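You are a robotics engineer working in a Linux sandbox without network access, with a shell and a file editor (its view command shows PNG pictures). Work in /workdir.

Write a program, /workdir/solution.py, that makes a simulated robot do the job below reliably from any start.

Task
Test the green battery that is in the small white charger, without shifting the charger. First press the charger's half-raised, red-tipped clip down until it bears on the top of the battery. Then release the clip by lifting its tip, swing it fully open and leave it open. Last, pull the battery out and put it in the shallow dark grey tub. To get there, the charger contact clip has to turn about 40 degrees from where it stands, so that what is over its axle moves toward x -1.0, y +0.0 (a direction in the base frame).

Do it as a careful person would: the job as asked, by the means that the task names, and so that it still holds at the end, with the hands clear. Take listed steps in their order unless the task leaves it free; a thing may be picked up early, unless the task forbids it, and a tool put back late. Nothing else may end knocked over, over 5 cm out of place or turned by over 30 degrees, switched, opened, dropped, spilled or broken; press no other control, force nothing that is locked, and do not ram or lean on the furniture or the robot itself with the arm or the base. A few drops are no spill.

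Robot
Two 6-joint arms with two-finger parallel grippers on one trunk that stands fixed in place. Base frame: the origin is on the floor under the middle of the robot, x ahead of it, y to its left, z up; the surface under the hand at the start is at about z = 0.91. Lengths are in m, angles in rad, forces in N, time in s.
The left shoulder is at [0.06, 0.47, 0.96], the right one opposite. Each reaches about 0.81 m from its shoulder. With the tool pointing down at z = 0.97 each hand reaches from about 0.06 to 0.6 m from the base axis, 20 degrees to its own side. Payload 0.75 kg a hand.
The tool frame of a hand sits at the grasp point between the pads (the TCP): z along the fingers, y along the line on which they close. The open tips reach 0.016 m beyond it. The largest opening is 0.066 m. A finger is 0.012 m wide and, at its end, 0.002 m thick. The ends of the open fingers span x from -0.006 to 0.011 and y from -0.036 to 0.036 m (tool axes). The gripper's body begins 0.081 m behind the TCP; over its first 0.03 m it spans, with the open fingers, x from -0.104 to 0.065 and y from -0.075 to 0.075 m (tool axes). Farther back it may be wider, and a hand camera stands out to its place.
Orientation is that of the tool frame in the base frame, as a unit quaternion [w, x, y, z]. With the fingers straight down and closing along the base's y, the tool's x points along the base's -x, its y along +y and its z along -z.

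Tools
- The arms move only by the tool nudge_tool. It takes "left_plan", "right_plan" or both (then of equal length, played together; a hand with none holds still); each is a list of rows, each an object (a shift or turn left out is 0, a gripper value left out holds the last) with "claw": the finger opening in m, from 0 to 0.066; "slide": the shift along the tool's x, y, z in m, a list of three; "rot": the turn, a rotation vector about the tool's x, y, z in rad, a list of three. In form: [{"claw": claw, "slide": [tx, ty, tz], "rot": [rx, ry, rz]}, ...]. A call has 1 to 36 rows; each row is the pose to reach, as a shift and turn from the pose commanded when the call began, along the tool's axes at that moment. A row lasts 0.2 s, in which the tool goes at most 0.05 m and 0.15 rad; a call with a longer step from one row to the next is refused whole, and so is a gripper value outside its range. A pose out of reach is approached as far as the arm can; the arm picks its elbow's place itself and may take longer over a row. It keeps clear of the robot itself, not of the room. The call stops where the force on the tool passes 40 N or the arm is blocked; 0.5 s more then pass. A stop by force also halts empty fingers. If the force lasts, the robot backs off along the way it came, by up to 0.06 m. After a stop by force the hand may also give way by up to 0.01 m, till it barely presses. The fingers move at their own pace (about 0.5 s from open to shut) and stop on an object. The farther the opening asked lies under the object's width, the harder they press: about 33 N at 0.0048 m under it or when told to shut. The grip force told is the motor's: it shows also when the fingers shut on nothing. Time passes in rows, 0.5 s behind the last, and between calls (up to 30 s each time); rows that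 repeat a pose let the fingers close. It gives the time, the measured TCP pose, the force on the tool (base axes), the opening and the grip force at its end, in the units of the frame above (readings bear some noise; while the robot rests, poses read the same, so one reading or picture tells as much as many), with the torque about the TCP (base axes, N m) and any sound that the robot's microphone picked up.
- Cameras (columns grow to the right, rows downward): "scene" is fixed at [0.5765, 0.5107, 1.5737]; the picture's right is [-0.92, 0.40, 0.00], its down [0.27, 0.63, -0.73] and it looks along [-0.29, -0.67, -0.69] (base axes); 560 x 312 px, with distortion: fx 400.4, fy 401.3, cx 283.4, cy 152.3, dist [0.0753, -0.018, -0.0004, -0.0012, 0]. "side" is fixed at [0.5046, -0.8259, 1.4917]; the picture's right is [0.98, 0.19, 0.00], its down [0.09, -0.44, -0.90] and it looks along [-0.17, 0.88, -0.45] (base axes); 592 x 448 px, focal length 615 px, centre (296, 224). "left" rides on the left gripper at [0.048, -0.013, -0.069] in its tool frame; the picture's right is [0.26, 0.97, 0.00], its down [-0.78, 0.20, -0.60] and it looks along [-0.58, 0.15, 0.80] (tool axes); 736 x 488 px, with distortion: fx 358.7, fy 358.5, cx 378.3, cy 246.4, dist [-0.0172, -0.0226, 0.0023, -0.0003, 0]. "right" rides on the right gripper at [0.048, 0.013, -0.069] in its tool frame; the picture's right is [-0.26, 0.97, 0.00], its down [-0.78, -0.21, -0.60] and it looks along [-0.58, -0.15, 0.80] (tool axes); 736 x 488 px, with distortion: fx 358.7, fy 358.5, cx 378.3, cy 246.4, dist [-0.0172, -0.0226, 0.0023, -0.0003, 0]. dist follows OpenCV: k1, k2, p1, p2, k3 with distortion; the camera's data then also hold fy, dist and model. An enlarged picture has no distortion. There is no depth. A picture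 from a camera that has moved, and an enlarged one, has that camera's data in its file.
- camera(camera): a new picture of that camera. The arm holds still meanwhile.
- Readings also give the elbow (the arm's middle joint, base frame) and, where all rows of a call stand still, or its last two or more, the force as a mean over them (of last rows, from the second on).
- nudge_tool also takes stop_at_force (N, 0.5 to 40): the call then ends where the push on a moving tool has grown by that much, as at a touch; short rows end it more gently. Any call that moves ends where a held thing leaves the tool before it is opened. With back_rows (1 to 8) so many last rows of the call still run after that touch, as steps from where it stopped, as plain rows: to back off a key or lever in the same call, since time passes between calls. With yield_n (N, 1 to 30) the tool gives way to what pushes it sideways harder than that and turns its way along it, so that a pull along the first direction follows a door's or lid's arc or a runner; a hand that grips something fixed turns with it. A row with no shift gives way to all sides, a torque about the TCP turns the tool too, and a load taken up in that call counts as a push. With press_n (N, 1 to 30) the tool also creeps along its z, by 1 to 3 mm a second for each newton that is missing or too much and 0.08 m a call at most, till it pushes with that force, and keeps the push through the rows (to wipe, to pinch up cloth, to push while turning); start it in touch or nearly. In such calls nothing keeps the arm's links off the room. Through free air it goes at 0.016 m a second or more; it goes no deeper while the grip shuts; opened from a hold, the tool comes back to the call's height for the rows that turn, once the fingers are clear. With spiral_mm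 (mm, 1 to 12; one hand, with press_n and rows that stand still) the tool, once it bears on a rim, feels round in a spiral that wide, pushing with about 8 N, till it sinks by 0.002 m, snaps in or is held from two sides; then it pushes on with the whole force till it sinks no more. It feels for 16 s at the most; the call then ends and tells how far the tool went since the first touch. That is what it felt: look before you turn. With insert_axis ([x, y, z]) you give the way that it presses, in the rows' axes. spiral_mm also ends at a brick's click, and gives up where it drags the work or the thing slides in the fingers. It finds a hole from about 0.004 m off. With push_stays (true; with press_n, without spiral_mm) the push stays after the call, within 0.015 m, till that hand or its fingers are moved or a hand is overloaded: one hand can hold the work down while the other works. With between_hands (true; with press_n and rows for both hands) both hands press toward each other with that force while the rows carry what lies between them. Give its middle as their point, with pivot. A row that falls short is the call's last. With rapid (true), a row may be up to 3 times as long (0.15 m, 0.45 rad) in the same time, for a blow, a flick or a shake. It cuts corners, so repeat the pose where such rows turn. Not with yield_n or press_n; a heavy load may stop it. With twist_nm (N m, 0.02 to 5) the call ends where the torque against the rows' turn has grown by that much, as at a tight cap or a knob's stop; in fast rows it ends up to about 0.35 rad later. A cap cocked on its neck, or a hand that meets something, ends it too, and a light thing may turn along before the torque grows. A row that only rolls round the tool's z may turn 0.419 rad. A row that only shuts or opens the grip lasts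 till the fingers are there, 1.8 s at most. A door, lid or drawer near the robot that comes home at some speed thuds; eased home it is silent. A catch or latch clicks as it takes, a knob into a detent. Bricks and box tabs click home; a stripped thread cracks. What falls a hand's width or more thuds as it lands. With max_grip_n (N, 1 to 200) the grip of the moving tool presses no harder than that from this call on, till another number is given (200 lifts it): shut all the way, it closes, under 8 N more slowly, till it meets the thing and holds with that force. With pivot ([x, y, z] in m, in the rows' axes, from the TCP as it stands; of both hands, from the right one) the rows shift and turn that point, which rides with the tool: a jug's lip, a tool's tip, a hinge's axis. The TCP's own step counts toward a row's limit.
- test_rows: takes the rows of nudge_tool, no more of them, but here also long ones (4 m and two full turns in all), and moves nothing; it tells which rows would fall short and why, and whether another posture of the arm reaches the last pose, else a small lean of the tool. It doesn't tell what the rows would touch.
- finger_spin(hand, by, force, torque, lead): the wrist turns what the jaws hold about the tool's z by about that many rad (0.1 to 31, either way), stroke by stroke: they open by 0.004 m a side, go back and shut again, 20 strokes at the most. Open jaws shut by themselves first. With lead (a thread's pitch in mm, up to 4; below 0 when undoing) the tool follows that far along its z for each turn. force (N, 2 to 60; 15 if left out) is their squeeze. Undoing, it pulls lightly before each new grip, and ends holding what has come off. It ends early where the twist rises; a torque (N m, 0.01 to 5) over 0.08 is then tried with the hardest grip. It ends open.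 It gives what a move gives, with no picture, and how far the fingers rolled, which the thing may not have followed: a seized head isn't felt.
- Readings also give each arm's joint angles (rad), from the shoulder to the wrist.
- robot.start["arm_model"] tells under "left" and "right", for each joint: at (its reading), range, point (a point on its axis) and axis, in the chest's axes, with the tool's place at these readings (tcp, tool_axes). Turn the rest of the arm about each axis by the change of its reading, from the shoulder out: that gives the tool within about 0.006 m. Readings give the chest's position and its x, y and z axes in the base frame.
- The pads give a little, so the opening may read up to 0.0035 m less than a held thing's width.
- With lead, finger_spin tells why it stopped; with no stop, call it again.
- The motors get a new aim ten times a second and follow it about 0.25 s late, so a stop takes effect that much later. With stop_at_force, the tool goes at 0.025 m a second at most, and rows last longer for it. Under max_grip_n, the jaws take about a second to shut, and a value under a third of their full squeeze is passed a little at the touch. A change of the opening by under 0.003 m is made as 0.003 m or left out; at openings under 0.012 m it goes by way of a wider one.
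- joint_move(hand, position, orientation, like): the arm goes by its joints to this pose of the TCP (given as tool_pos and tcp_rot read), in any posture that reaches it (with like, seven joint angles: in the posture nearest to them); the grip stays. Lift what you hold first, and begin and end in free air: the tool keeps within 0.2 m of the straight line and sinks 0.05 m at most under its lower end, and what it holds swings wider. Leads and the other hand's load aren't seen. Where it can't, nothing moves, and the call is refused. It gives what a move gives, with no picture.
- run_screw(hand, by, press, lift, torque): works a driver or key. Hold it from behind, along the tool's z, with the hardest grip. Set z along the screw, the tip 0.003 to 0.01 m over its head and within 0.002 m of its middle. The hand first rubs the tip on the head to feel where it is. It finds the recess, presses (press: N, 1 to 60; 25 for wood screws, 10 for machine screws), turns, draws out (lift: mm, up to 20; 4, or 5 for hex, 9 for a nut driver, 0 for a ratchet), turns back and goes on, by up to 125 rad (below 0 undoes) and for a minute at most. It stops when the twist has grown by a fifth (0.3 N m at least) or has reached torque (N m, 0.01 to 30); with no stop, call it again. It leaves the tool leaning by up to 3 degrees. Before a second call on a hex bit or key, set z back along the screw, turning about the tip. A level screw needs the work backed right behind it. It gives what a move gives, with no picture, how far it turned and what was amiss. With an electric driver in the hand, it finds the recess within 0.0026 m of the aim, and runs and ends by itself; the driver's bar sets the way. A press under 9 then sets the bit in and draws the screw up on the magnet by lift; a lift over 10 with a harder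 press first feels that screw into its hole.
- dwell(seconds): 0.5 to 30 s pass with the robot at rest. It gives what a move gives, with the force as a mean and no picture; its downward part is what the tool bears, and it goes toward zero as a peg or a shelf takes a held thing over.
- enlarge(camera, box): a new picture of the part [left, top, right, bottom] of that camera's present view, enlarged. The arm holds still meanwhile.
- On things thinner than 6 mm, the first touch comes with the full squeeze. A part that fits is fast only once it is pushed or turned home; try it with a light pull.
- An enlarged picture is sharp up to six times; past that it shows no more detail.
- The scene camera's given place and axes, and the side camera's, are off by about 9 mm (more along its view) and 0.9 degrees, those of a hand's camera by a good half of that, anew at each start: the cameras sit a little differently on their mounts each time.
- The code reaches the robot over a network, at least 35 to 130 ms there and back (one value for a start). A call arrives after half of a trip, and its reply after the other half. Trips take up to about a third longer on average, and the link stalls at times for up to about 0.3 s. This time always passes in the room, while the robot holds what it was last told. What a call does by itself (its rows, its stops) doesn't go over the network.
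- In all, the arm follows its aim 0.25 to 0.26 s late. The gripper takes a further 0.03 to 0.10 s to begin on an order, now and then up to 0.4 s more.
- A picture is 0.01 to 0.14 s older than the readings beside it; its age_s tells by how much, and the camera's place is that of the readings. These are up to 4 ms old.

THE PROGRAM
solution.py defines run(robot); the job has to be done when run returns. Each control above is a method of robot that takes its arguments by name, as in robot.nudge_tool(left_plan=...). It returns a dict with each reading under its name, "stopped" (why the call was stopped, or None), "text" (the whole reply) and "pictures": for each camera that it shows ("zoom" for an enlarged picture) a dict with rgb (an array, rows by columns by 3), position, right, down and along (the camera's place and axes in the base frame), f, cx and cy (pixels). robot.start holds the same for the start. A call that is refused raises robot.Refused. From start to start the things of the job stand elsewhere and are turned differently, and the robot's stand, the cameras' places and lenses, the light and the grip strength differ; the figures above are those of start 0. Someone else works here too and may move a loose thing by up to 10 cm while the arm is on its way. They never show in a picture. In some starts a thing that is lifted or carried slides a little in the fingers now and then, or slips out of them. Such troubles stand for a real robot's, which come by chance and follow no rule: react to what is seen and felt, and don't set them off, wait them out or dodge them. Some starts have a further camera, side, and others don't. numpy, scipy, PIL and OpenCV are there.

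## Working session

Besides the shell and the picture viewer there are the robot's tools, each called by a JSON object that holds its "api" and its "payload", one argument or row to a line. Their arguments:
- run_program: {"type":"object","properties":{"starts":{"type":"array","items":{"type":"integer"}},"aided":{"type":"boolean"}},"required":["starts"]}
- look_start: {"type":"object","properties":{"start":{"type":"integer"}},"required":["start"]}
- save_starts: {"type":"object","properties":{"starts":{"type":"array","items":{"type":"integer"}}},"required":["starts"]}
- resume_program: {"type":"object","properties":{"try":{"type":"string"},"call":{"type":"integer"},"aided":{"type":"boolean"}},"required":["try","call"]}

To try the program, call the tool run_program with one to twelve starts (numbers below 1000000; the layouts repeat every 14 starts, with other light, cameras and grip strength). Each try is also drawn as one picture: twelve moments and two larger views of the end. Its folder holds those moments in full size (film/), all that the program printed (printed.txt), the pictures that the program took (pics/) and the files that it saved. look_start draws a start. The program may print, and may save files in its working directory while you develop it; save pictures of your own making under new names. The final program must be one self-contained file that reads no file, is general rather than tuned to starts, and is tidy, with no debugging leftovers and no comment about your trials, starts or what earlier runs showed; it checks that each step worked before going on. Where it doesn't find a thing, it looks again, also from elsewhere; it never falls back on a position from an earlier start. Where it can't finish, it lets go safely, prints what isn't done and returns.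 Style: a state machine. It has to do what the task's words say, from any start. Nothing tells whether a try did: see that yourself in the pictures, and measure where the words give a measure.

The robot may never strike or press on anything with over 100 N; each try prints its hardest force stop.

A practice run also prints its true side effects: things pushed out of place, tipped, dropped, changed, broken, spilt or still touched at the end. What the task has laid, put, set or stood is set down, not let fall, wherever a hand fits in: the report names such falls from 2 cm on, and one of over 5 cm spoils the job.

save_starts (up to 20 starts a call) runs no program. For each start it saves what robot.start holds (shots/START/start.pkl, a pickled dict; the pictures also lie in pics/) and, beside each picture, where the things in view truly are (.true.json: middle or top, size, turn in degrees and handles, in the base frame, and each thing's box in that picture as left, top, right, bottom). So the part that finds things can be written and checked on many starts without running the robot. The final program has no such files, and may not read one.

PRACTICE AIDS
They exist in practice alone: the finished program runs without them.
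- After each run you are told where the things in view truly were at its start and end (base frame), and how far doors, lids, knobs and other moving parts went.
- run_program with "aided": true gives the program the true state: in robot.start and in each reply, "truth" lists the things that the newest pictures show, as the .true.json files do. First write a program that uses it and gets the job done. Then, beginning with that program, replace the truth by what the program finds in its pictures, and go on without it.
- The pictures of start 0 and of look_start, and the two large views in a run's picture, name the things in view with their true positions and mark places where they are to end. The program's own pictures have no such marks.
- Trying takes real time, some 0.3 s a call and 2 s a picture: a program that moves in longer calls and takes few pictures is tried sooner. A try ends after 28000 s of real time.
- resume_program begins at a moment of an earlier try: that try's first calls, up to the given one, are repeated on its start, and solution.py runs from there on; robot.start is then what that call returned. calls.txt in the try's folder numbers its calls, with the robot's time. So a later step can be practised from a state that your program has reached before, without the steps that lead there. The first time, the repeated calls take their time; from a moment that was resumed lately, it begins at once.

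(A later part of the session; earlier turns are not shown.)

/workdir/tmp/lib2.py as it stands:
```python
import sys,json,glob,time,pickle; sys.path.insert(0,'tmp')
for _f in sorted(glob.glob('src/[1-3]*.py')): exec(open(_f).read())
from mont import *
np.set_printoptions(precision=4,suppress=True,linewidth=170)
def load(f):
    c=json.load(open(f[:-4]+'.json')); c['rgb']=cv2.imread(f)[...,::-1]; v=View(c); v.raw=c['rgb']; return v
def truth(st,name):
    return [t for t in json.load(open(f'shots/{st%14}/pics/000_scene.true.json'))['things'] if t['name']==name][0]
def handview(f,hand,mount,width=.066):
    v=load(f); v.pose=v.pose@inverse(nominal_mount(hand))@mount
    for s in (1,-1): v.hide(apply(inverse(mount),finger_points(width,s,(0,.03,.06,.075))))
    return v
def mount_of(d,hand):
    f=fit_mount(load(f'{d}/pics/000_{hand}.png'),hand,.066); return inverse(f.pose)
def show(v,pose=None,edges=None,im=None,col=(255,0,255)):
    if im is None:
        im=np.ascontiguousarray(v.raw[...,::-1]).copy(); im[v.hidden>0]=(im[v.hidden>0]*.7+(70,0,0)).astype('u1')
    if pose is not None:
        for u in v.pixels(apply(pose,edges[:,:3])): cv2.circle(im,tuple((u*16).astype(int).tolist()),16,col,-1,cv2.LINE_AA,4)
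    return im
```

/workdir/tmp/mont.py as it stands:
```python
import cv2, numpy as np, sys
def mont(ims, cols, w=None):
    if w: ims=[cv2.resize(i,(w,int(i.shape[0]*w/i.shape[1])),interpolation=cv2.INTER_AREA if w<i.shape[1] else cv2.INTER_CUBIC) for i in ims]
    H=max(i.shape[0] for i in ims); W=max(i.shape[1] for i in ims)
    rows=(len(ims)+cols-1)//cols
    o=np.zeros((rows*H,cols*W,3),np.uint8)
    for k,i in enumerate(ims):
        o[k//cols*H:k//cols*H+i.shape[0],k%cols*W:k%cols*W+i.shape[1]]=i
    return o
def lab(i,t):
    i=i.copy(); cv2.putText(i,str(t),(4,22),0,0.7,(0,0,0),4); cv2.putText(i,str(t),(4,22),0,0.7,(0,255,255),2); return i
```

```bash
cd /workdir; cat src/30_things.py
```

```text
# ---------------------------------------------------------------- the hand

LOWER_TIP = np.array([0.0076, 0, 0.016])
UPPER_TIP = np.array([-0.0024, 0, 0.016])
PINCH = np.array([0.0026, 0, 0.008])
SHUT, WIDE, PLAY = 0.003, 0.066, 0.007


def block(*spans, spacing=0.02):
    return grid(*[np.linspace(a, b, 2 + int((b - a) / spacing)) for a, b in spans])


BODY = np.vstack([block((-0.03, 0.03), (-0.075, 0.075), (-0.11, -0.081)),
                  block((0.03, 0.065), (-0.035, 0.035), (-0.1, -0.071)),
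                  block((-0.115, -0.03), (-0.035, 0.035), (-0.15, -0.1)),
                  block((-0.04, 0.04), (-0.04, 0.04), (-0.24, -0.11), spacing=0.04)])


def finger_points(width, side, depths):
    """Corners of a finger, in the tool's frame, at these distances behind its end."""
    return np.array([(x, side * (width / 2 + y), LOWER_TIP[2] - d) for d in depths
                     for y, flare in ((0.08 * d, 0.29), (0.002 + 0.41 * d, 0.22))
                     for x in (UPPER_TIP[0] - 0.345 * d, LOWER_TIP[0] + flare * d)])


def finger_root(width, side):
    return grid((-0.028, 0.024), side * (width / 2 + np.array([0.006, 0.042])), (-0.07, -0.04))


def hand_points(width):
    return np.vstack([BODY] + [finger_points(width, side, np.arange(0, 0.08, 0.012)) for side in (1, -1)])


def nominal_mount(hand):
    side = 1 if hand == 'left' else -1
    right, along = np.array([0.256 * side, 0.9667, 0]), np.array([-0.577, 0.153 * side, 0.802])
    axes = Rotation.from_matrix(np.transpose([right, np.cross(along, right), along])).as_matrix()
    return frame(axes, (0.048, -0.013 * side, -0.071))


def fit_mount(view, hand, width):
    """The pose of the tool in its own camera, from the outline of the open fingers."""
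    edges = []
    for side in (1, -1):
        inner = side * width / 2 * Y
        upper, lower = UPPER_TIP + inner, LOWER_TIP + inner
        edges += [segment(upper, lower, Z, 8, 0.2),
                  segment(upper, upper + (-0.017, side * 0.0045, -0.05), (-1, -side, 0), 16, 0.05),
                  segment(lower + side * 0.0017 * Y, lower + (0.0063, side * 0.014, -0.03),
                          (1, side, 0), 12, 0.08)]
    edges, image = np.vstack(edges), view.layer(brightness)
    pose = best_shift(view, image, inverse(nominal_mount(hand)), edges, 0.033, gap=3, most=0.3)
    return fit_edges(view, image, pose, edges, [0.005] * 3 + [0.004] * 3, (14, 8, 5, 3), least=0.12)


# ---------------------------------------------------------------- the charger
# Its frame lies on its top face, under the battery, with x toward the clip's post.

DECK_Z = COUNTER_Z + 0.0165
CLIP_AXLE = np.array([0.020, 0, 0.0555])
CLIP_LENGTH, CLIP_UNDER, CLIP_OVER, CLIP_OPEN = 0.0575, -0.001, 0.005, rad(100)
CHARGER_BLOCKS = [(-0.068, 0.042, 0.04, 0), (-0.012, 0.025, 0.013, 0.02), (0.015, 0.04, 0.013, 0.115)]
SEATED = frame(turn(np.pi / 2 * Y), (0, 0, 0.028))
DASH_X, DASH_GAP = -0.03675, 0.0189
LAMPS = np.array([(-0.0075, -0.028, 0), (-0.0075, 0.028, 0)])
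PANEL = np.vstack([rectangle(-0.0533, -0.0314, -0.025, 0.025, 0.0025)]
                  + [arc(lamp, 0.0033, rad(np.arange(0, 360, 30))) for lamp in LAMPS])
DASHES = np.vstack([rectangle(-0.04, -0.0335, y, y + 0.0141, 0.002) for y in (-0.0165, 0.0024)])


def on_clip(angle, along, over):
    """A point that rides on the clip, in the charger's frame."""
    return CLIP_AXLE + turn(angle * Y) @ (-along, 0, over)


def upright(view, fit, height, slack):
    """Whether a fitted thing stands about upright and about at its height."""
    pose = view.pose @ fit.pose
    return pose[2, 2] > np.cos(rad(14)) and abs(pose[2, 3] - height) < slack


def holds_battery(view, fit):
    return shows_green(view, fit.pose @ SEATED, -0.006, 0.003)


def placed(view, fit, height):
    """A fitted thing's pose, slid along the line of sight to its known height."""
    eye, pose = view.pose[:3, 3], view.pose @ fit.pose
    return level(eye + (pose[:3, 3] - eye) * (height - eye[2]) / (pose[2, 3] - eye[2]), yaw_of(pose))


def find_charger(view):
    """Look all over a picture for the charger, by the two dashes of its display."""
    grey, dashes = brightness(*np.moveaxis(view.rgb, 2, 0)), []
    for size in (15, 41):
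        light = cv2.morphologyEx(grey, cv2.MORPH_CLOSE, np.ones((size, size), np.uint8))
        dark = (grey < 0.62 * light) & (view.hidden == 0)
        _, _, stats, middles = cv2.connectedComponentsWithStats(dark.astype(np.uint8))
        for count, middle in zip(stats[1:, cv2.CC_STAT_AREA], middles[1:]):
            if 8 <= count < 4000:
                a, b, c = view.on_plane(middle + [(0, 0), (1, 0), (0, 1)], DECK_Z)
                area = count * norm(np.cross(b - a, c - a))
                if 35e-6 < area < 200e-6 and all(norm(a - other) > 0.002 for other in dashes):
                    dashes.append(a)
    eye, image, fits = view.pose[:3, 3], view.layer(paleness), []
    for a, b in itertools.permutations(dashes, 2):
        if 0.75 < norm(a - b) / DASH_GAP < 1.3:
            middle = eye + ((a + b) / 2 - eye) * DASH_GAP / norm(a - b)
            pose = inverse(view.pose) @ level(middle, np.arctan2(*(a - b)[:2] * [-1, 1])) @ shift(-DASH_X, 0, 0)
            mm = 1e-3 * view.focal[0] / max(pose[2, 3], 0.05)
            fits.append(fit_edges(view, image, pose, np.vstack([PANEL, DASHES]), [0.02] * 3 + [0.06] * 3,
                                  (max(4, 3 * mm), max(3, 2 * mm), 3, 2)))
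    fits = [f for f in fits if f.in_view > 0.45 and f.agree > 0.7 and upright(view, f, DECK_Z, 0.05)]
    return best_fit(f for f in fits if holds_battery(view, f)) or best_fit(f for f in fits if f.in_view > 0.9 and f.agree > 0.8)


def track_charger(view, charger, span, lean):
    """Fit the charger near where it is thought to be. Its display shows dashes or a reading."""
    pose, image = inverse(view.pose) @ charger, view.layer(paleness)
    green = battery_edges(pose @ SEATED, 0.004)[0]
    green = np.c_[apply(SEATED, green[:, :3]), green[:, 3:6] @ SEATED[:3, :3].T, green[:, 6:] @ SEATED[:3, :3].T]
    for edges in (np.vstack([PANEL, green, DASHES]), np.vstack([PANEL, green])):
        start = best_shift(view, image, pose, edges, span)
        fit = fit_edges(view, image, start, edges, [0.005] * 3 + [lean] * 3, (5, 3, 2, 2))
        if fit.in_view > 0.3 and fit.agree > 0.62 and upright(view, fit, DECK_Z, 0.03):
            return fit
    return None


def clip_angle(view, fit, default=None):
    """The clip's angle, from its red tip; the default if that isn't seen."""
    angles = rad(np.arange(-8, 108, 0.5))
    block = grid(np.linspace(-0.047, -0.0587, 5), np.linspace(-0.008, 0.008, 7), (CLIP_UNDER, CLIP_OVER))
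    tips = np.array([CLIP_AXLE + block @ turn(angle * Y).T for angle in angles])
    red = np.nan_to_num(view.layer(redness)) > 0.15
    outlines = view.pixels(apply(fit.pose, tips))
    swept, scores = np.zeros(red.shape, np.uint8), []
    cv2.fillConvexPoly(swept, cv2.convexHull(outlines.reshape(-1, 2).astype(np.int32)), 1)
    red &= cv2.dilate(swept, np.ones((7, 7), np.uint8)) > 0
    for outline in outlines:
        tip = np.zeros(red.shape, np.uint8)
        cv2.fillConvexPoly(tip, cv2.convexHull((16 * outline).astype(np.int32)), 1, shift=4)
        scores.append(np.count_nonzero(red[tip > 0]) / max(np.count_nonzero(red | (tip > 0)), 1))
    weights = np.clip(np.array(scores) - 0.93 * max(scores), 0, None)
    return np.average(angles, weights=weights) if max(scores) > 0.25 else default


# ---------------------------------------------------------------- the battery
# Its frame lies in its middle, with x along it toward the green foot.

BATTERY_RADIUS, BATTERY_END, BAND_X = 0.007, 0.0243, -0.0105
GREEN_RADIUS = 0.0066  # the glossy limb mirrors what is around it


def battery_ring(x, angles, outward=1):
    return arc((0, 0, x), BATTERY_RADIUS, angles, outward * Z)[:, [2, 0, 1, 5, 3, 4, 8, 6, 7]]


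BATTERY_POINTS = np.vstack([battery_ring(x, rad(np.arange(0, 360, 30)))[:, :3]
                            for x in (-BATTERY_END, BAND_X, BATTERY_END)])


def battery_aspect(pose):
    """The camera's place in the battery's frame, the angle that faces it, and the angle from there to the limb."""
    eye = inverse(pose)[:3, 3]
    return eye, np.arctan2(eye[2], eye[1]), np.arccos(BATTERY_RADIUS / max(norm(eye[1:]), 0.02))


def battery_edges(pose, foot=BATTERY_END):
    """Edges of the battery as the camera sees it: the green part up to `foot`, and the two ends."""
    (eye, facing, limb), fan = battery_aspect(pose), np.linspace(-1, 1, 9)
    green = [battery_ring(BAND_X, facing + fan, -1)]
    for angle in (facing - limb, facing + limb):
        out = np.array([0, np.cos(angle), np.sin(angle)])
        ends = [GREEN_RADIUS * out + x * X for x in (BAND_X + 0.001, foot)]
        green.append(segment(*ends, out, int((foot - BAND_X) / 0.0018), 0.05))
    ends = [battery_ring(side * BATTERY_END, facing + np.pi * (side * eye[0] > BATTERY_END) + fan, side)
            for side in (1, -1)]
    return np.vstack(green), np.vstack(ends)


def fit_battery(view, pose, spread):
    image = view.layer(ungreenness)
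    for reaches in ((10, 6), (4, 3)):
        fit = fit_edges(view, image, pose, np.vstack(battery_edges(pose)), spread, reaches, 0.04, 1.8)
        pose = fit.pose
    return fit


def green_patches(view):
    """The convex outline of each green patch, in pixels."""
    green = (np.nan_to_num(view.layer(greenness)) > 0.1).astype(np.uint8)
    green = cv2.morphologyEx(green, cv2.MORPH_CLOSE, np.ones((5, 5), np.uint8))
    outlines = cv2.findContours(green, cv2.RETR_EXTERNAL, cv2.CHAIN_APPROX_NONE)[0]
    return [cv2.convexHull(outline.astype(np.float32)) for outline in outlines if cv2.contourArea(outline) > 15]


def green_outline(view, pose):
    """The convex outline of what shows of the green part of a battery, at a pose in the camera."""
    _, facing, limb = battery_aspect(pose)
    points = np.vstack([battery_ring(BAND_X, facing + np.linspace(-limb, limb, 7))[:, :3], BATTERY_POINTS[-12:]])
    return cv2.convexHull(view.pixels(apply(pose, points)).astype(np.float32))


def centroid(outline):
    moments = cv2.moments(outline)
    return np.array([moments['m10'], moments['m01']]) / max(moments['m00'], 1e-6)


def overlap(view, pose, patch):
    """How well the green part of a battery, at a pose in the camera, covers a patch: 0 to 1."""
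    outline = green_outline(view, pose)
    shared = cv2.intersectConvexConvex(outline, patch)[0]
    return shared / (cv2.contourArea(outline) + cv2.contourArea(patch) - shared)


def cap_paleness(view, pose):
    """How pale the picture is where a battery's white cap would be: 0 to 1."""
    eye = unit(inverse(pose)[:3, 3] * [0, 1, 1])
    cap = np.linspace(-0.022, -0.013, 6)[:, None] * X + BATTERY_RADIUS * eye
    pale = view.layer(lambda r, g, b: paleness(r, g, b) / (brightness(r, g, b) + 40))
    return np.nan_to_num(sample(pale, view.pixels(apply(pose, cap))[None]), nan=0.65).mean()


def posed_on(view, patch, axes, floor):
    """The pose in the camera of a battery that has these axes, rests on a floor and shows at a patch."""
    to_camera, reach = inverse(view.pose), (BATTERY_END - BAND_X) / 2
    height = floor + max(BATTERY_RADIUS, reach * abs(axes[2, 0]))
    target = view.on_plane(centroid(patch), height)[0]
    pose = frame(axes, target) @ shift(reach - BATTERY_END, 0, 0)
    shown = view.on_plane(centroid(green_outline(view, to_camera @ pose)), height)[0]
    return to_camera @ shift(*target - shown) @ pose


def find_battery(view, ground):
    """Fits of the battery, lying or standing, to each green patch of about its size."""
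    fits = []
    for patch in green_patches(view):
        floor = min(ground(view.on_plane(centroid(patch), COUNTER_Z + 0.012)[0]), DECK_Z)
        yaw = max(rad(np.arange(0, 180, 6)), key=lambda y: overlap(view, posed_on(view, patch, turn(y * Z), floor), patch))
        rated = []
        for axes, odds in ((turn(yaw * Z), 0), (turn((yaw + np.pi) * Z), 0), (SEATED[:3, :3], -0.05)):
            pose = posed_on(view, patch, axes, floor)
            if overlap(view, pose, patch) > 0.45:
                fit = fit_battery(view, pose, [0.005, 0.005, 0.002, 0.01, 0.03, 0.15])
                cover = overlap(view, fit.pose, patch)
                rated.append((odds + cover + 0.3 * fit.agree + cap_paleness(view, fit.pose), fit))
                fit.agree = max(fit.agree, cover)
        fits += [max(rated, key=lambda pair: pair[0])[1]] if rated else []
    return [fit for fit in fits if fit.in_view > 0.5 and fit.agree > 0.65]


def shows_green(view, pose, start, end):
    """Whether a stretch of a battery, at a pose in the camera, shows in the picture."""
    points = grid(np.linspace(start, end, 5), (-0.002, 0, 0.002), [-BATTERY_RADIUS])
    return (sample(view.layer(greenness), view.pixels(apply(pose, points))[None]) > 0.08).mean() > 0.4


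# A grasp is the battery's pose in the tool. The pads bear on its sides or on its two ends.

def by_ends(grasp):
    return abs(grasp[1, 0]) > 0.7


def girth(grasp):
    """The battery's size from pad to pad."""
    return 2 * (BATTERY_END if by_ends(grasp) else BATTERY_RADIUS)


def held_as(pose):
    """A grasp, centred between the pads and with its z away from the hand."""
    along = unit(pose[:3, 0] * (Y if by_ends(pose) else X + Z))
    side = unit(np.cross(Z, along))
    return frame(np.transpose([along, side, np.cross(along, side)]), pose[:3, 3] * [1, 0, 1])


def find_held(view, mount, grasp):
    """The battery's pose in the fingers, in which it may have slid or turned."""
    to_camera, rated = inverse(mount), []
    patch = max(green_patches(view), key=lambda p: overlap(view, to_camera @ grasp, p), default=None)
    if patch is None or by_ends(grasp):
        return grasp
    for slide, swing in grid(np.arange(-0.024, 0.0241, 0.001), rad(np.arange(-60, 61, 4))):
        pose = shift(*PINCH) @ frame(turn(swing * Y)) @ shift(*-PINCH) @ grasp @ shift(slide, 0, 0)
        rated.append((overlap(view, to_camera @ pose, patch) - 4 * abs(slide) - 0.12 * abs(swing), pose))
    cover, pose = max(rated, key=lambda pair: pair[0])
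    return pose if cover > 0.6 else grasp


# ---------------------------------------------------------------- the tub
# Its frame lies on the counter, under its middle, with x along it.

TUB_OUTER, TUB_BOTTOM = np.array([0.048, 0.033]), np.array([0.037, 0.022])
TUB_FLOOR, TUB_HEIGHT, TUB_SLOPE = 0.004, 0.020, 0.004


def tub_ring(inset, z, corner):
    x, y = TUB_OUTER - inset
    rows = [segment((-x + corner, s * y, z), (x - corner, s * y, z), s * Y, 16, 0.02) for s in (1, -1)]
    rows += [segment((s * x, -y + corner, z), (s * x, y - corner, z), s * X, 10, 0.03) for s in (1, -1)]
    for sx, sy in grid((1, -1), (1, -1)):
        middle = np.arctan2(sy, sx)
        rows.append(arc((sx * (x - corner), sy * (y - corner), z), corner, middle + rad([-25, 0, 25])))
    return np.vstack(rows)


def tub_edges(view, pose):
    """The tub's outline as the camera sees it: of rim and foot, the outer one at each point."""
    rings = np.array([tub_ring(0, 0.0185, 0.015), tub_ring(0.0065, 0.001, 0.0095)])
    at, across = normals(view, pose, rings[0])
    outermost = np.argmax(((view.pixels(apply(pose, rings[..., :3])) - at) * across).sum(-1), 0)
    return rings[outermost, np.arange(rings.shape[1])]


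def fit_tub(view, tub, span, lean):
    """Fit the tub near where it is thought to be."""
    pose = inverse(view.pose) @ tub
    mm = 1e-3 * view.focal[0] / max(pose[2, 3], 0.05)
    gleam = np.ones((1 + 2 * int(1.3 * mm),) * 2, np.uint8)
    image = view.layer(lambda *rgb: cv2.morphologyEx(colourfulness(*rgb), cv2.MORPH_OPEN, gleam))
    pose = best_shift(view, image, pose, tub_edges(view, pose), span, gap=max(1.5, 1.5 * mm), most=0.45)
    for reaches in ((max(3, 4 * mm), max(3, 2.5 * mm)), (max(2, 1.5 * mm), max(2, 1.2 * mm))):
        fit = fit_edges(view, image, pose, tub_edges(view, pose), [0.008] * 3 + [lean, lean, 0.08],
                        reaches, 0.14, max(0.8, 0.7 * mm))
        pose = fit.pose
    return fit


def track_tub(view, tub):
    """The tub's fit, from a narrow search or, if that agrees badly, from a wide one; or None."""
    best = None
    for span in (0.014, 0.03):
        fit = fit_tub(view, tub, span, 0.03)
        if fit.in_view > 0.15 and fit.agree > (best.agree if best else 0.65) and upright(view, fit, COUNTER_Z, 0.03):
            best = fit
        if best and best.agree > 0.9:
            break
    return best


def find_tub(view, charger):
    """Look all over a picture for a dark grey patch of the tub's shape. Give its fit, or None."""
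    cell = 0.0025
    xs, ys = np.arange(0.15, 0.9, cell), np.arange(-0.7, 0.7, cell)
    top = view.read(liveliness, np.stack(np.meshgrid(xs, ys, COUNTER_Z + 0.012, indexing='ij'), -1)[:, :, 0])
    if np.isfinite(top).sum() < 500:
        return None
    dark = np.clip(1.7 - 4 * top / np.nanpercentile(top, 85), 0, 1)
    dark = np.nan_to_num(dark, nan=0.4).astype(np.float32)
    near = np.stack(np.meshgrid(*[np.arange(-30, 31) * cell] * 2, indexing='ij'), -1)
    yaws, scores = rad(np.arange(0, 180, 7.5)), []
    for yaw in yaws:
        out = (np.abs(near @ turn(yaw * Z)[:2, :2]) - TUB_OUTER).max(-1)
        inside, around = out < -0.003, (out > 0.005) & (out < 0.018)
        scores.append(cv2.filter2D(dark, -1, inside / inside.sum() - around / around.sum()))
    scores, fits = np.array(scores), []
    while len(fits) < 8 and scores.max() > 0.3:
        k, i, j = np.unravel_index(np.argmax(scores), scores.shape)
        fits.append(fit_tub(view, level((xs[i], ys[j], COUNTER_Z), yaws[k]), 0.012, 0.03))
        scores[:, max(i - 20, 0):i + 20, max(j - 20, 0):j + 20] = 0
    return best_fit(f for f in fits if f.in_view > 0.4 and f.score > 1.08 and upright(view, f, COUNTER_Z, 0.05)
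                    and apart(placed(view, f, COUNTER_Z), charger)[0] > 0.075)


def bare_radius(view, spots):
    """How far around each spot the picture shows nothing but the counter's wood."""
    ring, radii = arc(np.zeros(3), 1, rad(np.arange(0, 360, 15)))[:, :3], np.arange(0.01, 0.081, 0.01)
    warmths = view.read(warmth, (spots[:, None, None] + radii[:, None, None] * ring).reshape(-1, len(ring), 3))
    warmths = np.nan_to_num(warmths).reshape(len(spots), len(radii), -1)
    wood = max(np.percentile(warmths, 80), 0.2)
    flaws = np.cumsum((np.abs(warmths - wood) > 0.5 * wood).sum(2), 1)
    return ((flaws < 3) * radii).max(1)
```

```bash
cd /workdir; cat src/40_arm.py src/50_plan.py
```

```text
# ---------------------------------------------------------------- one arm

class Arm:
    """An arm with its camera. `pose` is the reading, corrected by what the camera last saw."""

    def __init__(self, robot, hand):
        self.robot, self.hand = robot, hand
        self.chain = Chain(robot.start, hand)
        self.rise, self.lean = 0.0, np.eye(3)
        self.learned = np.zeros((2, 7))
        self.aim = None
        self.grasp = None
        self.take(robot.start)
        fit = fit_mount(View(robot.start['pictures'][hand]), hand, self.width)
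        self.mount = inverse(fit.pose) if fit.agree > 0.6 else nominal_mount(hand)

    def take(self, reply):
        self.reading = self.chain.tool(np.array(reply[self.hand + '_joint angles']))
        self.reading[:3, 3] = reply[self.hand + '_tool_pos']
        self.q = self.chain.joints(self.reading)
        self.width = reply[self.hand + '_gripper_width']
        if self.grasp is not None and self.width < BATTERY_RADIUS:
            self.grasp = self.aim = None
            raise Dropped

    @property
    def pose(self):
        return frame(self.lean @ self.reading[:3, :3], self.reading[:3, 3] + self.rise * Z)

    def as_read(self, pose):
        return frame(self.lean.T @ pose[:3, :3], pose[:3, 3] - self.rise * Z)

    def joints(self, pose):
        return self.chain.joints(self.as_read(pose))

    def reaches(self, *poses):
        return all(self.chain.reaches(self.as_read(pose)) for pose in poses)

    def bearing(self, point):
        """The heading from the shoulder to a point."""
        way = point - self.chain.shoulder
        return np.arctan2(way[1], way[0])

    def points(self, width=None):
        """The hand, with what it holds, in the tool's frame."""
        held = [] if self.grasp is None else [apply(self.grasp, BATTERY_POINTS)]
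        return np.vstack([hand_points(width or self.width)] + held)

    def view(self, picture):
        view = View(picture)
        view.pose = self.pose @ self.mount
        for side in (1, -1):
            for part in (finger_points(self.width, side, (0, 0.03, 0.06, 0.075)), finger_root(self.width, side)):
                view.hide(apply(inverse(self.mount), part))
        return view

    def snap(self):
        return self.view(self.robot.camera(camera=self.hand)['pictures'][self.hand])

    def look(self):
        """A new picture. A held battery is measured anew in it, then hidden."""
        view = self.snap()
        if self.grasp is not None:
            self.grasp = find_held(view, self.mount, self.grasp)
            view.hide(apply(inverse(self.mount) @ self.grasp, BATTERY_POINTS))
        return view

    def locate(self, fit, height):
        """The pose of an upright thing of known height that the camera has just seen.

        The thing takes its level place from the arm; the arm takes its height and lean from the thing.
        """
        self.lean = turn(np.cross((self.pose @ self.mount @ fit.pose)[:3, 2], Z)) @ self.lean
        thing = self.pose @ self.mount @ fit.pose
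        self.rise += height - thing[2, 3]
        return level((*thing[:2, 3], height), yaw_of(thing))

    def leads(self, q):
        """How far the aim must lie beyond each joint, rising and falling, against weight and friction."""
        arm = norm((self.chain.wrist(self.chain.tool(q)) - self.chain.shoulder)[:2])
        return self.learned + 1e-3 * np.array([[2.5, -3, 0, -0.5, 2, 2.5, 2.5],
                                               [-2.5, -10 - 78 * arm, 0, -15, -3, -3, -2.5]])

    def restart(self):
        """Make the commanded pose a known one, a little above where the hand stands."""
        q = self.chain.joints(shift(0, 0, 0.005) @ self.reading)
        pose = self.chain.tool(q)
        x, y, z, w = Rotation.from_matrix(pose[:3, :3]).as_quat()
        self.take(self.robot.joint_move(hand=self.hand, position=pose[:3, 3].tolist(),
                                        orientation=[w, x, y, z], like=q.tolist()))
        self.aim = q

    def send(self, aims, claw):
        """Play joint aims as rows; tell whether they all ran."""
        steps = [self.aim]
        for aim in aims:
            way, swing = apart(self.chain.tool(steps[-1]), self.chain.tool(aim))
            steps.extend(np.linspace(steps[-1], aim, 2 + int(max(way / 0.045, swing / 0.135)))[1:])
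        for first in range(1, len(steps), 36):
            back, rows = inverse(self.chain.tool(self.aim)), []
            for self.aim in steps[first:first + 36]:
                step = back @ self.chain.tool(self.aim)
                rows.append({'slide': step[:3, 3].tolist(), 'rot': turn_of(step[:3, :3]).tolist()})
                if claw is not None:
                    rows[-1]['claw'] = claw
            reply = self.robot.nudge_tool(**{self.hand + '_plan': rows})
            self.take(reply)
            if reply['stopped'] or any('out of reach' in key for key in reply):
                self.aim = None
                return False
        return True

    def follow(self, path, claw=None, learn=True):
        """Follow a list of joint angles, leading each joint through its dead band."""
        if self.aim is None:
            self.restart()
        q, aim, aims, sense = self.q, self.aim, [], np.zeros(7)
        for goal in path:
            change, (rising, falling) = goal - q, self.leads(goal)
            moving = np.abs(change) > 3e-4
            aim = np.where(moving, goal + np.where(change > 0, rising, falling), aim + change)
            sense = np.where(moving, np.sign(change), sense)
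            aims.append(aim)
            q = goal
        if not self.send(aims + [aim] * 2, claw):
            return False
        if learn:
            share = np.array([np.where(sense > 0, 0.6, 0.3), np.where(sense < 0, 0.6, 0.3)])
            self.learned += share * np.clip(q - self.q, -0.012, 0.012) * (sense != 0)
        return True

    def line(self, poses, step):
        """Joint angles along straight lines through the poses."""
        path = []
        for a, b in zip(poses, poses[1:]):
            way, swing = b[:3, 3] - a[:3, 3], turn_of(a[:3, :3].T @ b[:3, :3])
            count = int(max(1, np.ceil(norm(way) / step), np.ceil(norm(swing) / 0.08)))
            path += [self.joints(frame(a[:3, :3] @ turn(swing * t), a[:3, 3] + way * t))
                     for t in np.arange(1, count + 1) / count]
        return path

    def sweep(self, pose, lift):
        """Joint angles along the plain joint move to a pose, with the shoulder lifted on the way."""
        t = np.linspace(0, 1, 41)[:, None]
        path = self.q + (self.joints(pose) - self.q) * t * t * (3 - 2 * t)
        path[:, 1:2] -= lift * np.sin(np.pi * t)
        tools = [self.chain.tool(q) for q in path]
        pace = np.cumsum([0] + [np.max(np.divide(apart(a, b), (0.028, 0.1))) for a, b in zip(tools, tools[1:])])
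        marks = np.linspace(0, pace[-1], int(pace[-1]) + 3)[1:]
        return np.transpose([np.interp(marks, pace, joint) for joint in path.T])

    def travel(self, pose, room):
        """Go to a pose far off, over whatever stands between."""
        for _ in range(3):
            for lift in np.arange(0, 0.61, 0.1):
                path = self.sweep(pose, lift)
                tools = np.array([self.reading] + [self.chain.tool(q) for q in path])
                gaps = room.gap(apply_each(tools, self.points()) + self.rise * Z, 0.015)
                if gaps.min() > min(0.03, gaps[0] - 0.003, gaps[-1] - 0.003):
                    break
            if self.follow(path):
                return
        raise Trouble(f'the {self.hand} arm is held up')

    def glide(self, *poses, step=0.015, claw=None, learn=True):
        return self.follow(self.line([self.pose, *poses], step), claw, learn)

    def settle(self, pose, within=0.0015, step=0.015, claw=None):
        """Go straight to a pose in free air and trim what is left."""
        for _ in range(3):
            self.glide(pose, step=step, claw=claw)
            if apart(self.pose, pose)[0] < within:
                break
        if apart(self.pose, pose)[0] > 0.008:
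            raise Trouble(f'the {self.hand} arm is held up')

    def lower(self, pose, slack):
        """Sink until the hand just touches, which it is to do within `slack` of a pose."""
        top = shift(0, 0, slack) @ pose
        if not self.glide(top, step=0.003, learn=False):
            return
        lead = self.aim - self.joints(top)

        def sink_to(height):
            return self.send([self.joints(shift(0, 0, height) @ pose) + lead] * 2, None)

        for height in np.arange(slack - 0.003, -slack - 0.0031, -0.003):
            before = self.pose[2, 3]
            if not sink_to(height):
                return
            over = self.pose[2, 3] - pose[2, 3]
            # Friction alone makes the hand lag a little, so an early touch needs more proof.
            lag = over - height - 0.005 * (over > 0.004)
            if lag > 0.006 or (lag > 0.003 and before - self.pose[2, 3] < 0.001):
                sink_to(over - 0.001)
                return

    def grip(self, width):
        self.grasp = None
        self.take(self.robot.nudge_tool(**{self.hand + '_plan': [{'claw': width}] * 3}))

    def pinch(self, grasp):
        """Shut the fingers and tell whether they hold the battery as meant."""
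        self.grip(0.0)
        if -0.0045 < self.width - girth(grasp) < 0.003:
            self.grasp = held_as(grasp)
        return self.grasp is not None


# ---------------------------------------------------------------- planning

EASY_FALL, MOST_FALL = 0.010, 0.016
NO_WAY = 1.0


class Room:
    """The counter, the charger and the tub, as heights."""

    def __init__(self):
        self.charger = self.tub = None

    def ground(self, points, margin=0.0):
        """The height of what lies under each point, with all things grown sideways by a margin."""
        height = np.full(np.shape(points)[:-1], COUNTER_Z)
        if self.tub is not None:
            local = np.abs(apply(inverse(self.tub), points)[..., :2])
            wall = np.clip(((local - TUB_BOTTOM).max(-1) + margin) / TUB_SLOPE, 0, 1)
            height += ((local - TUB_OUTER).max(-1) < margin) * (TUB_FLOOR + wall * (TUB_HEIGHT - TUB_FLOOR))
        if self.charger is not None:
            local = apply(inverse(self.charger), points)
            for near, far, half, top in CHARGER_BLOCKS:
                out = np.maximum(np.maximum(near - local[..., 0], local[..., 0] - far), np.abs(local[..., 1]) - half)
                height = np.maximum(height, (out < margin) * (DECK_Z + top))
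        return height

    def gap(self, points, margin):
        """How far a body's points could sink."""
        return (points[..., 2] - self.ground(points, margin)).min(-1)

    def is_free(self, spot, radius):
        return self.ground(spot, radius) == COUNTER_Z

    def rested(self, battery):
        """A battery's pose, made to lie or stand on what is under it."""
        x, y, _ = battery[:3, 3]
        height = min(self.ground(battery[:3, 3]), DECK_Z)
        if abs(battery[2, 0]) > 0.7:
            return frame(SEATED[:3, :3], (x, y, height + BATTERY_END))
        return level((x, y, height + BATTERY_RADIUS), yaw_of(battery))

    def in_tub(self, battery):
        ends = apply(inverse(self.tub) @ battery, [BATTERY_END * X, -BATTERY_END * X])
        return (np.abs(ends[:, :2]) < TUB_BOTTOM + TUB_SLOPE).all()


def outlook(axes, target, distance, aside=0.0):
    """The pose from which a hand's camera sees a target ahead of the fingers."""
    return frame(axes, target - axes @ (0.025 - 0.325 * distance, aside, distance))


def awkwardness(arm, tools):
    """A cost for poses that are turned far from the present one, far out, or give a grazing view."""
    swing = np.arccos(np.clip(((tools[:, :3, :3] * arm.pose[:3, :3]).sum((1, 2)) - 1) / 2, -1, 1))
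    grazing = 1 + tools[:, 2, :3] @ unit(PINCH - arm.mount[:3, 3])
    return 0.003 * np.sqrt(swing) + 0.015 * grazing + 0.06 * np.maximum(arm.chain.stretch(tools) - 0.88, 0)


def plan_overlook(arm, room, place, height):
    """A pose some way above a place from which the camera looks steeply down at it, or None."""
    heading = arm.bearing(place)
    poses = np.array([outlook(pointing(heading + aside, pitch, roll), place, height / np.sin(pitch))
                      for aside, pitch, roll in grid((0, -0.5, 0.5), rad([85, 70, 55, 42]), rad(np.arange(-160, 161, 40)))])
    for pose in poses[np.argsort(awkwardness(arm, poses) + 0.03 * (1 + poses[:, 2, 2]))]:
        if arm.reaches(pose) and room.gap(apply(pose, arm.points(WIDE)), 0.02) > 0.015:
            return pose
    return None


class Move:
    """A tool pose at which to lay or pick the battery, with the poses by which it is neared."""

    def __init__(self, tool, battery, opening, lift, cost):
        self.tool, self.battery, self.opening, self.lift, self.cost = tool, battery, opening, lift, cost
        self.hover = shift(0, 0, 0.03) @ tool
        self.outlooks = []


def best_move(arm, room, tools, batteries, costs, opening, load, most, margin=0.004):
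    """The best of many tool poses, each lifted by up to `most` to where the hand just clears."""
    keep = np.flatnonzero((arm.chain.stretch(tools) < MOST_STRETCH) & (tools[:, 2, 2] < -0.3))
    tips = np.vstack([finger_points(opening, side, np.arange(0, 0.05, 0.006)) for side in (1, -1)] + load)
    lifts = np.maximum(-room.gap(apply_each(tools[keep], tips), margin), 0)
    costs = costs[keep] + lifts + awkwardness(arm, tools[keep])
    hand = np.vstack([hand_points(WIDE)] + load)
    asides = np.sign(arm.mount[1, 3]) * np.array([-0.055, 0.045] if load else [0, -0.03, 0.03])
    for k in np.argsort(costs):
        move = Move(shift(0, 0, lifts[k]) @ tools[keep[k]], batteries[keep[k]], opening, lifts[k], costs[k])
        if move.lift < most and arm.reaches(move.hover, move.tool) and room.gap(apply(move.tool, BODY), 0.015) > 0.008:
            poses = [outlook(move.tool[:3, :3], move.battery[:3, 3], *way) for way in grid((0.095, 0.13), asides)]
            move.outlooks = [pose for pose in poses if arm.reaches(pose) and room.gap(apply(pose, hand), 0.015) > 0.01]
            if move.outlooks:
                return move
    return None


def plan_lay(arm, room, grasp, site, most):
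    """How to lay the battery down along a site's x, so that it sinks by no more than `most`."""
    x, y, yaw, end, tilt, roll = grid((-0.008, 0, 0.008), (-0.005, 0, 0.005), rad([-35, -24, -12, 0, 12, 24, 35]),
                                      (0, np.pi), rad([-35, -15, 0, 8, 16, 35]), rad(np.arange(-45, 46, 15))).T
    axes = Rotation.from_euler('ZYX', np.c_[yaw + end, tilt, np.pi + roll]).as_matrix()
    rest = room.ground(site[:3, 3]) + BATTERY_RADIUS - site[2, 3]
    batteries = site @ frame(axes, np.c_[x, y, 0 * x + rest])
    spans = np.abs(np.c_[x, y]) + BATTERY_END * np.abs(axes[:, :2, 0]) + BATTERY_RADIUS * np.abs(axes[:, 1::-1, 0])
    room_left = (TUB_BOTTOM - spans).min(1)
    keep = room_left > 0.002
    costs = 0.002 * np.abs(roll) + 0.003 * np.abs(tilt) - 0.5 * np.minimum(room_left, 0.01)
    return best_move(arm, room, batteries[keep] @ inverse(grasp), batteries[keep], costs[keep],
                     girth(grasp) + PLAY, [apply(grasp, BATTERY_POINTS)], most)


def rate_grasps(arm, room):
    """Ways to hold the battery, each with a cost that counts in how well it can be laid in the tub."""
    grasps = [(shift(*PINCH) @ frame(turn(flip * Z) @ turn(-slant * Y)) @ shift(-along, 0, 0),
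               0.002 * abs(slant) + 0.0024 * (along / 0.012) ** 4)
              for slant, flip, along in grid(rad([-40, -25, 0, 25, 40]), (0, np.pi), (-0.02, -0.012, 0, 0.012, 0.02))]
    grasps += [(level(PINCH + aside * X, yaw), 0.03 + abs(aside))
               for aside, yaw in grid((-0.003, 0, 0.003), rad([90, -90]))]
    lays = [plan_lay(arm, room, grasp, room.tub, MOST_FALL) for grasp, _ in grasps]
    return [(grasp, cost + (lay.cost if lay else NO_WAY)) for (grasp, cost), lay in zip(grasps, lays)]


def plan_pick(arm, room, battery, rated):
    """How to take the battery up, with one of the rated grasps and as much room for the fingers as there is."""
    up, best = battery[2, :3], None
    spins = np.arctan2(up[1], -up[2]) + rad(np.arange(0, 360, 10))
    spun = battery @ frame(turn(spins[:, None] * X))
    for ends, opening, margin, extra in ((False, 0.032, 0.004, 0), (False, 0.023, 0.004, 0.004), (True, 0.062, 0.004, 0),
                                         (False, 0.02, 0.001, 0.05), (True, 0.057, 0.001, 0.03)):
        grasps, costs = zip(*[(grasp, cost + extra) for grasp, cost in rated if by_ends(grasp) == ends])
        if best is None or min(costs) < best.cost:
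            tools = np.vstack([spun @ inverse(grasp) for grasp in grasps])
            move = best_move(arm, room, tools, [battery] * len(tools), np.repeat(costs, len(spins)),
                             opening, [], 0.0045, margin)
            best = min(filter(None, (best, move)), key=lambda option: option.cost, default=None)
    return best


def plan_relay(giver, taker, room, views, doubt):
    """Where one hand is to lay the battery so that the other gets it, even if it lands `doubt` farther off."""
    spots = grid(np.arange(0.34, 0.61, 0.015), np.arange(-0.21, 0.22, 0.015), [COUNTER_Z])
    bare = np.max([bare_radius(view, spots) for view in views], 0)
    spans = [norm(spots - arm.chain.shoulder, axis=1) for arm in (giver, taker)]
    risks = 0.2 * (0.08 - bare)
    order = np.argsort(np.maximum(spans[0] - 0.08, spans[1]) + 3 * risks)
    rated, options = rate_grasps(taker, room), []
    for k in order[((bare > 0.045) & room.is_free(spots, 0.055))[order]][:24:2]:
        away = shift(*doubt * unit(spots[k] - taker.chain.shoulder))
        for site in (level(spots[k], yaw) for yaw in rad([0, 45, -45, 90])):
            lay = plan_lay(giver, room, giver.grasp, site, EASY_FALL)
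            near = lay and plan_pick(taker, room, room.rested(lay.battery), rated)
            if near:
                far = plan_pick(taker, room, room.rested(away @ lay.battery), rated)
                options.append((risks[k] + lay.cost + (near.cost + (far.cost if far else NO_WAY)) / 2, site))
    return min(options, key=lambda option: option[0])[1] if options else None
```

```bash
cd /workdir; ls; ls tries 2>/dev/null | tail -20; cat tmp/lg.sh tmp/v.py tmp/lib3.py tmp/lib.py
```

```text
dev
log.txt
old
pics
runs
shots
solution.py
src
start0
tmp
# usage: lg.sh run from [to]
awk -v a="== $2" -v b="== ${3:-zzz}" 'index($0,a)==1{p=1} index($0,b)==1{p=0} p' runs/$1/log.txt | sed -E 's/  */ /g; s/array//g; s/ F \[[^]]*\]//; s/ \(rger[^)]*\)//; s/\(clip,[^)]*\) //; s/ [0-9.]+s$//; s/, /,/g' | cut -c1-170
import sys; sys.path.insert(0,'tmp')
from lib3 import *
run=sys.argv[1]; ns=[int(a) for a in sys.argv[2:]] or pics(run)
cv2.imwrite('tmp/a.png',mont([lab(show(rv(run,n)[0]),n) for n in ns],3 if len(ns)<10 else 4,500 if len(ns)<10 else 380))
import sys,os; sys.path.insert(0,'tmp')
from lib2 import *
for _f in sorted(glob.glob('src/[4-6]*.py')): exec(open(_f).read())
def rv(run,n):
    """view n of a run, with its saved state"""
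    f=glob.glob(f'runs/{run}/v{n:03d}_*.pkl')[0]; hand=f.split('_')[-1][:-4]; S=pickle.load(open(f,'rb'))
    v=load(sorted(g for g in glob.glob(f'runs/{run}/pics/*.png') if g.endswith(('left.png','right.png')) and '/000_' not in g)[pics(run).index(n)]); v.pose=S['pose']; S['hand']=hand
    for side in (1,-1):
        for part in (finger_points(S['width'],side,(0,.03,.06,.075)),finger_root(S['width'],side)): v.hide(apply(inverse(S['mount']),part))
    return v,S
def pics(run): return sorted(int(os.path.basename(f)[1:4]) for f in glob.glob(f'runs/{run}/v*.pkl') if 'v000' not in f)
import sys,json,glob,time; sys.path.insert(0,'tmp')
for _f in ('core','vis','det'): exec(open(f'dev/{_f}.py').read())
from mont import *
def load(f):
    c=json.load(open(f[:-4]+'.json')); c['rgb']=cv2.imread(f)[...,::-1]; return View(c)
def truth(st,name): return [t for t in json.load(open(f'shots/{st%14}/pics/000_scene.true.json'))['things'] if t['name']==name][0]
```

```bash
cd /workdir; ls runs | tail -12; for r in runs/028*439* runs/028*445*; do echo $r; ls $r; cat $r/printed.txt; done
```

```text
027_start435
027_start436
027_start437
027_start438
028_start425
028_start439
028_start440
028_start441
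028_start442
028_start443
028_start444
028_start445
runs/028_start439
calls.txt
film
film.png
log.txt
pics
printed.txt
solution.py
v003_left.pkl
v005_left.pkl
v007_left.pkl
v013_left.pkl
v019_left.pkl
v021_left.pkl
v030_left.pkl
v041_left.pkl
The battery has slipped out of the fingers.
Stopped: the battery lies where no hand can take it. Not done: putting the battery in the tub.
survey approach press open pull side=0.0127 carry DROP@[0.35, -0.0, 0.99] recover pick withdraw
runs/028_start445
calls.txt
film
film.png
log.txt
pics
printed.txt
solution.py
v005_left.pkl
v007_left.pkl
v009_left.pkl
v015_left.pkl
v021_left.pkl
v023_left.pkl
v029_left.pkl
v036_left.pkl
v038_left.pkl
v040_left.pkl
v042_left.pkl
v051_left.pkl
v057_left.pkl
v065_left.pkl
v067_left.pkl
The battery has slipped out of the fingers.
The battery has slipped out of the fingers.
Stopped: the battery lies where no hand can take it. Not done: putting the battery in the tub.
survey approach press open pull side=0.0128 DROP@[0.52, 0.09, 1.01] recover approach pull side=0.0128 carry DROP@[0.5, 0.04, 1.0] recover check pick withdraw
```

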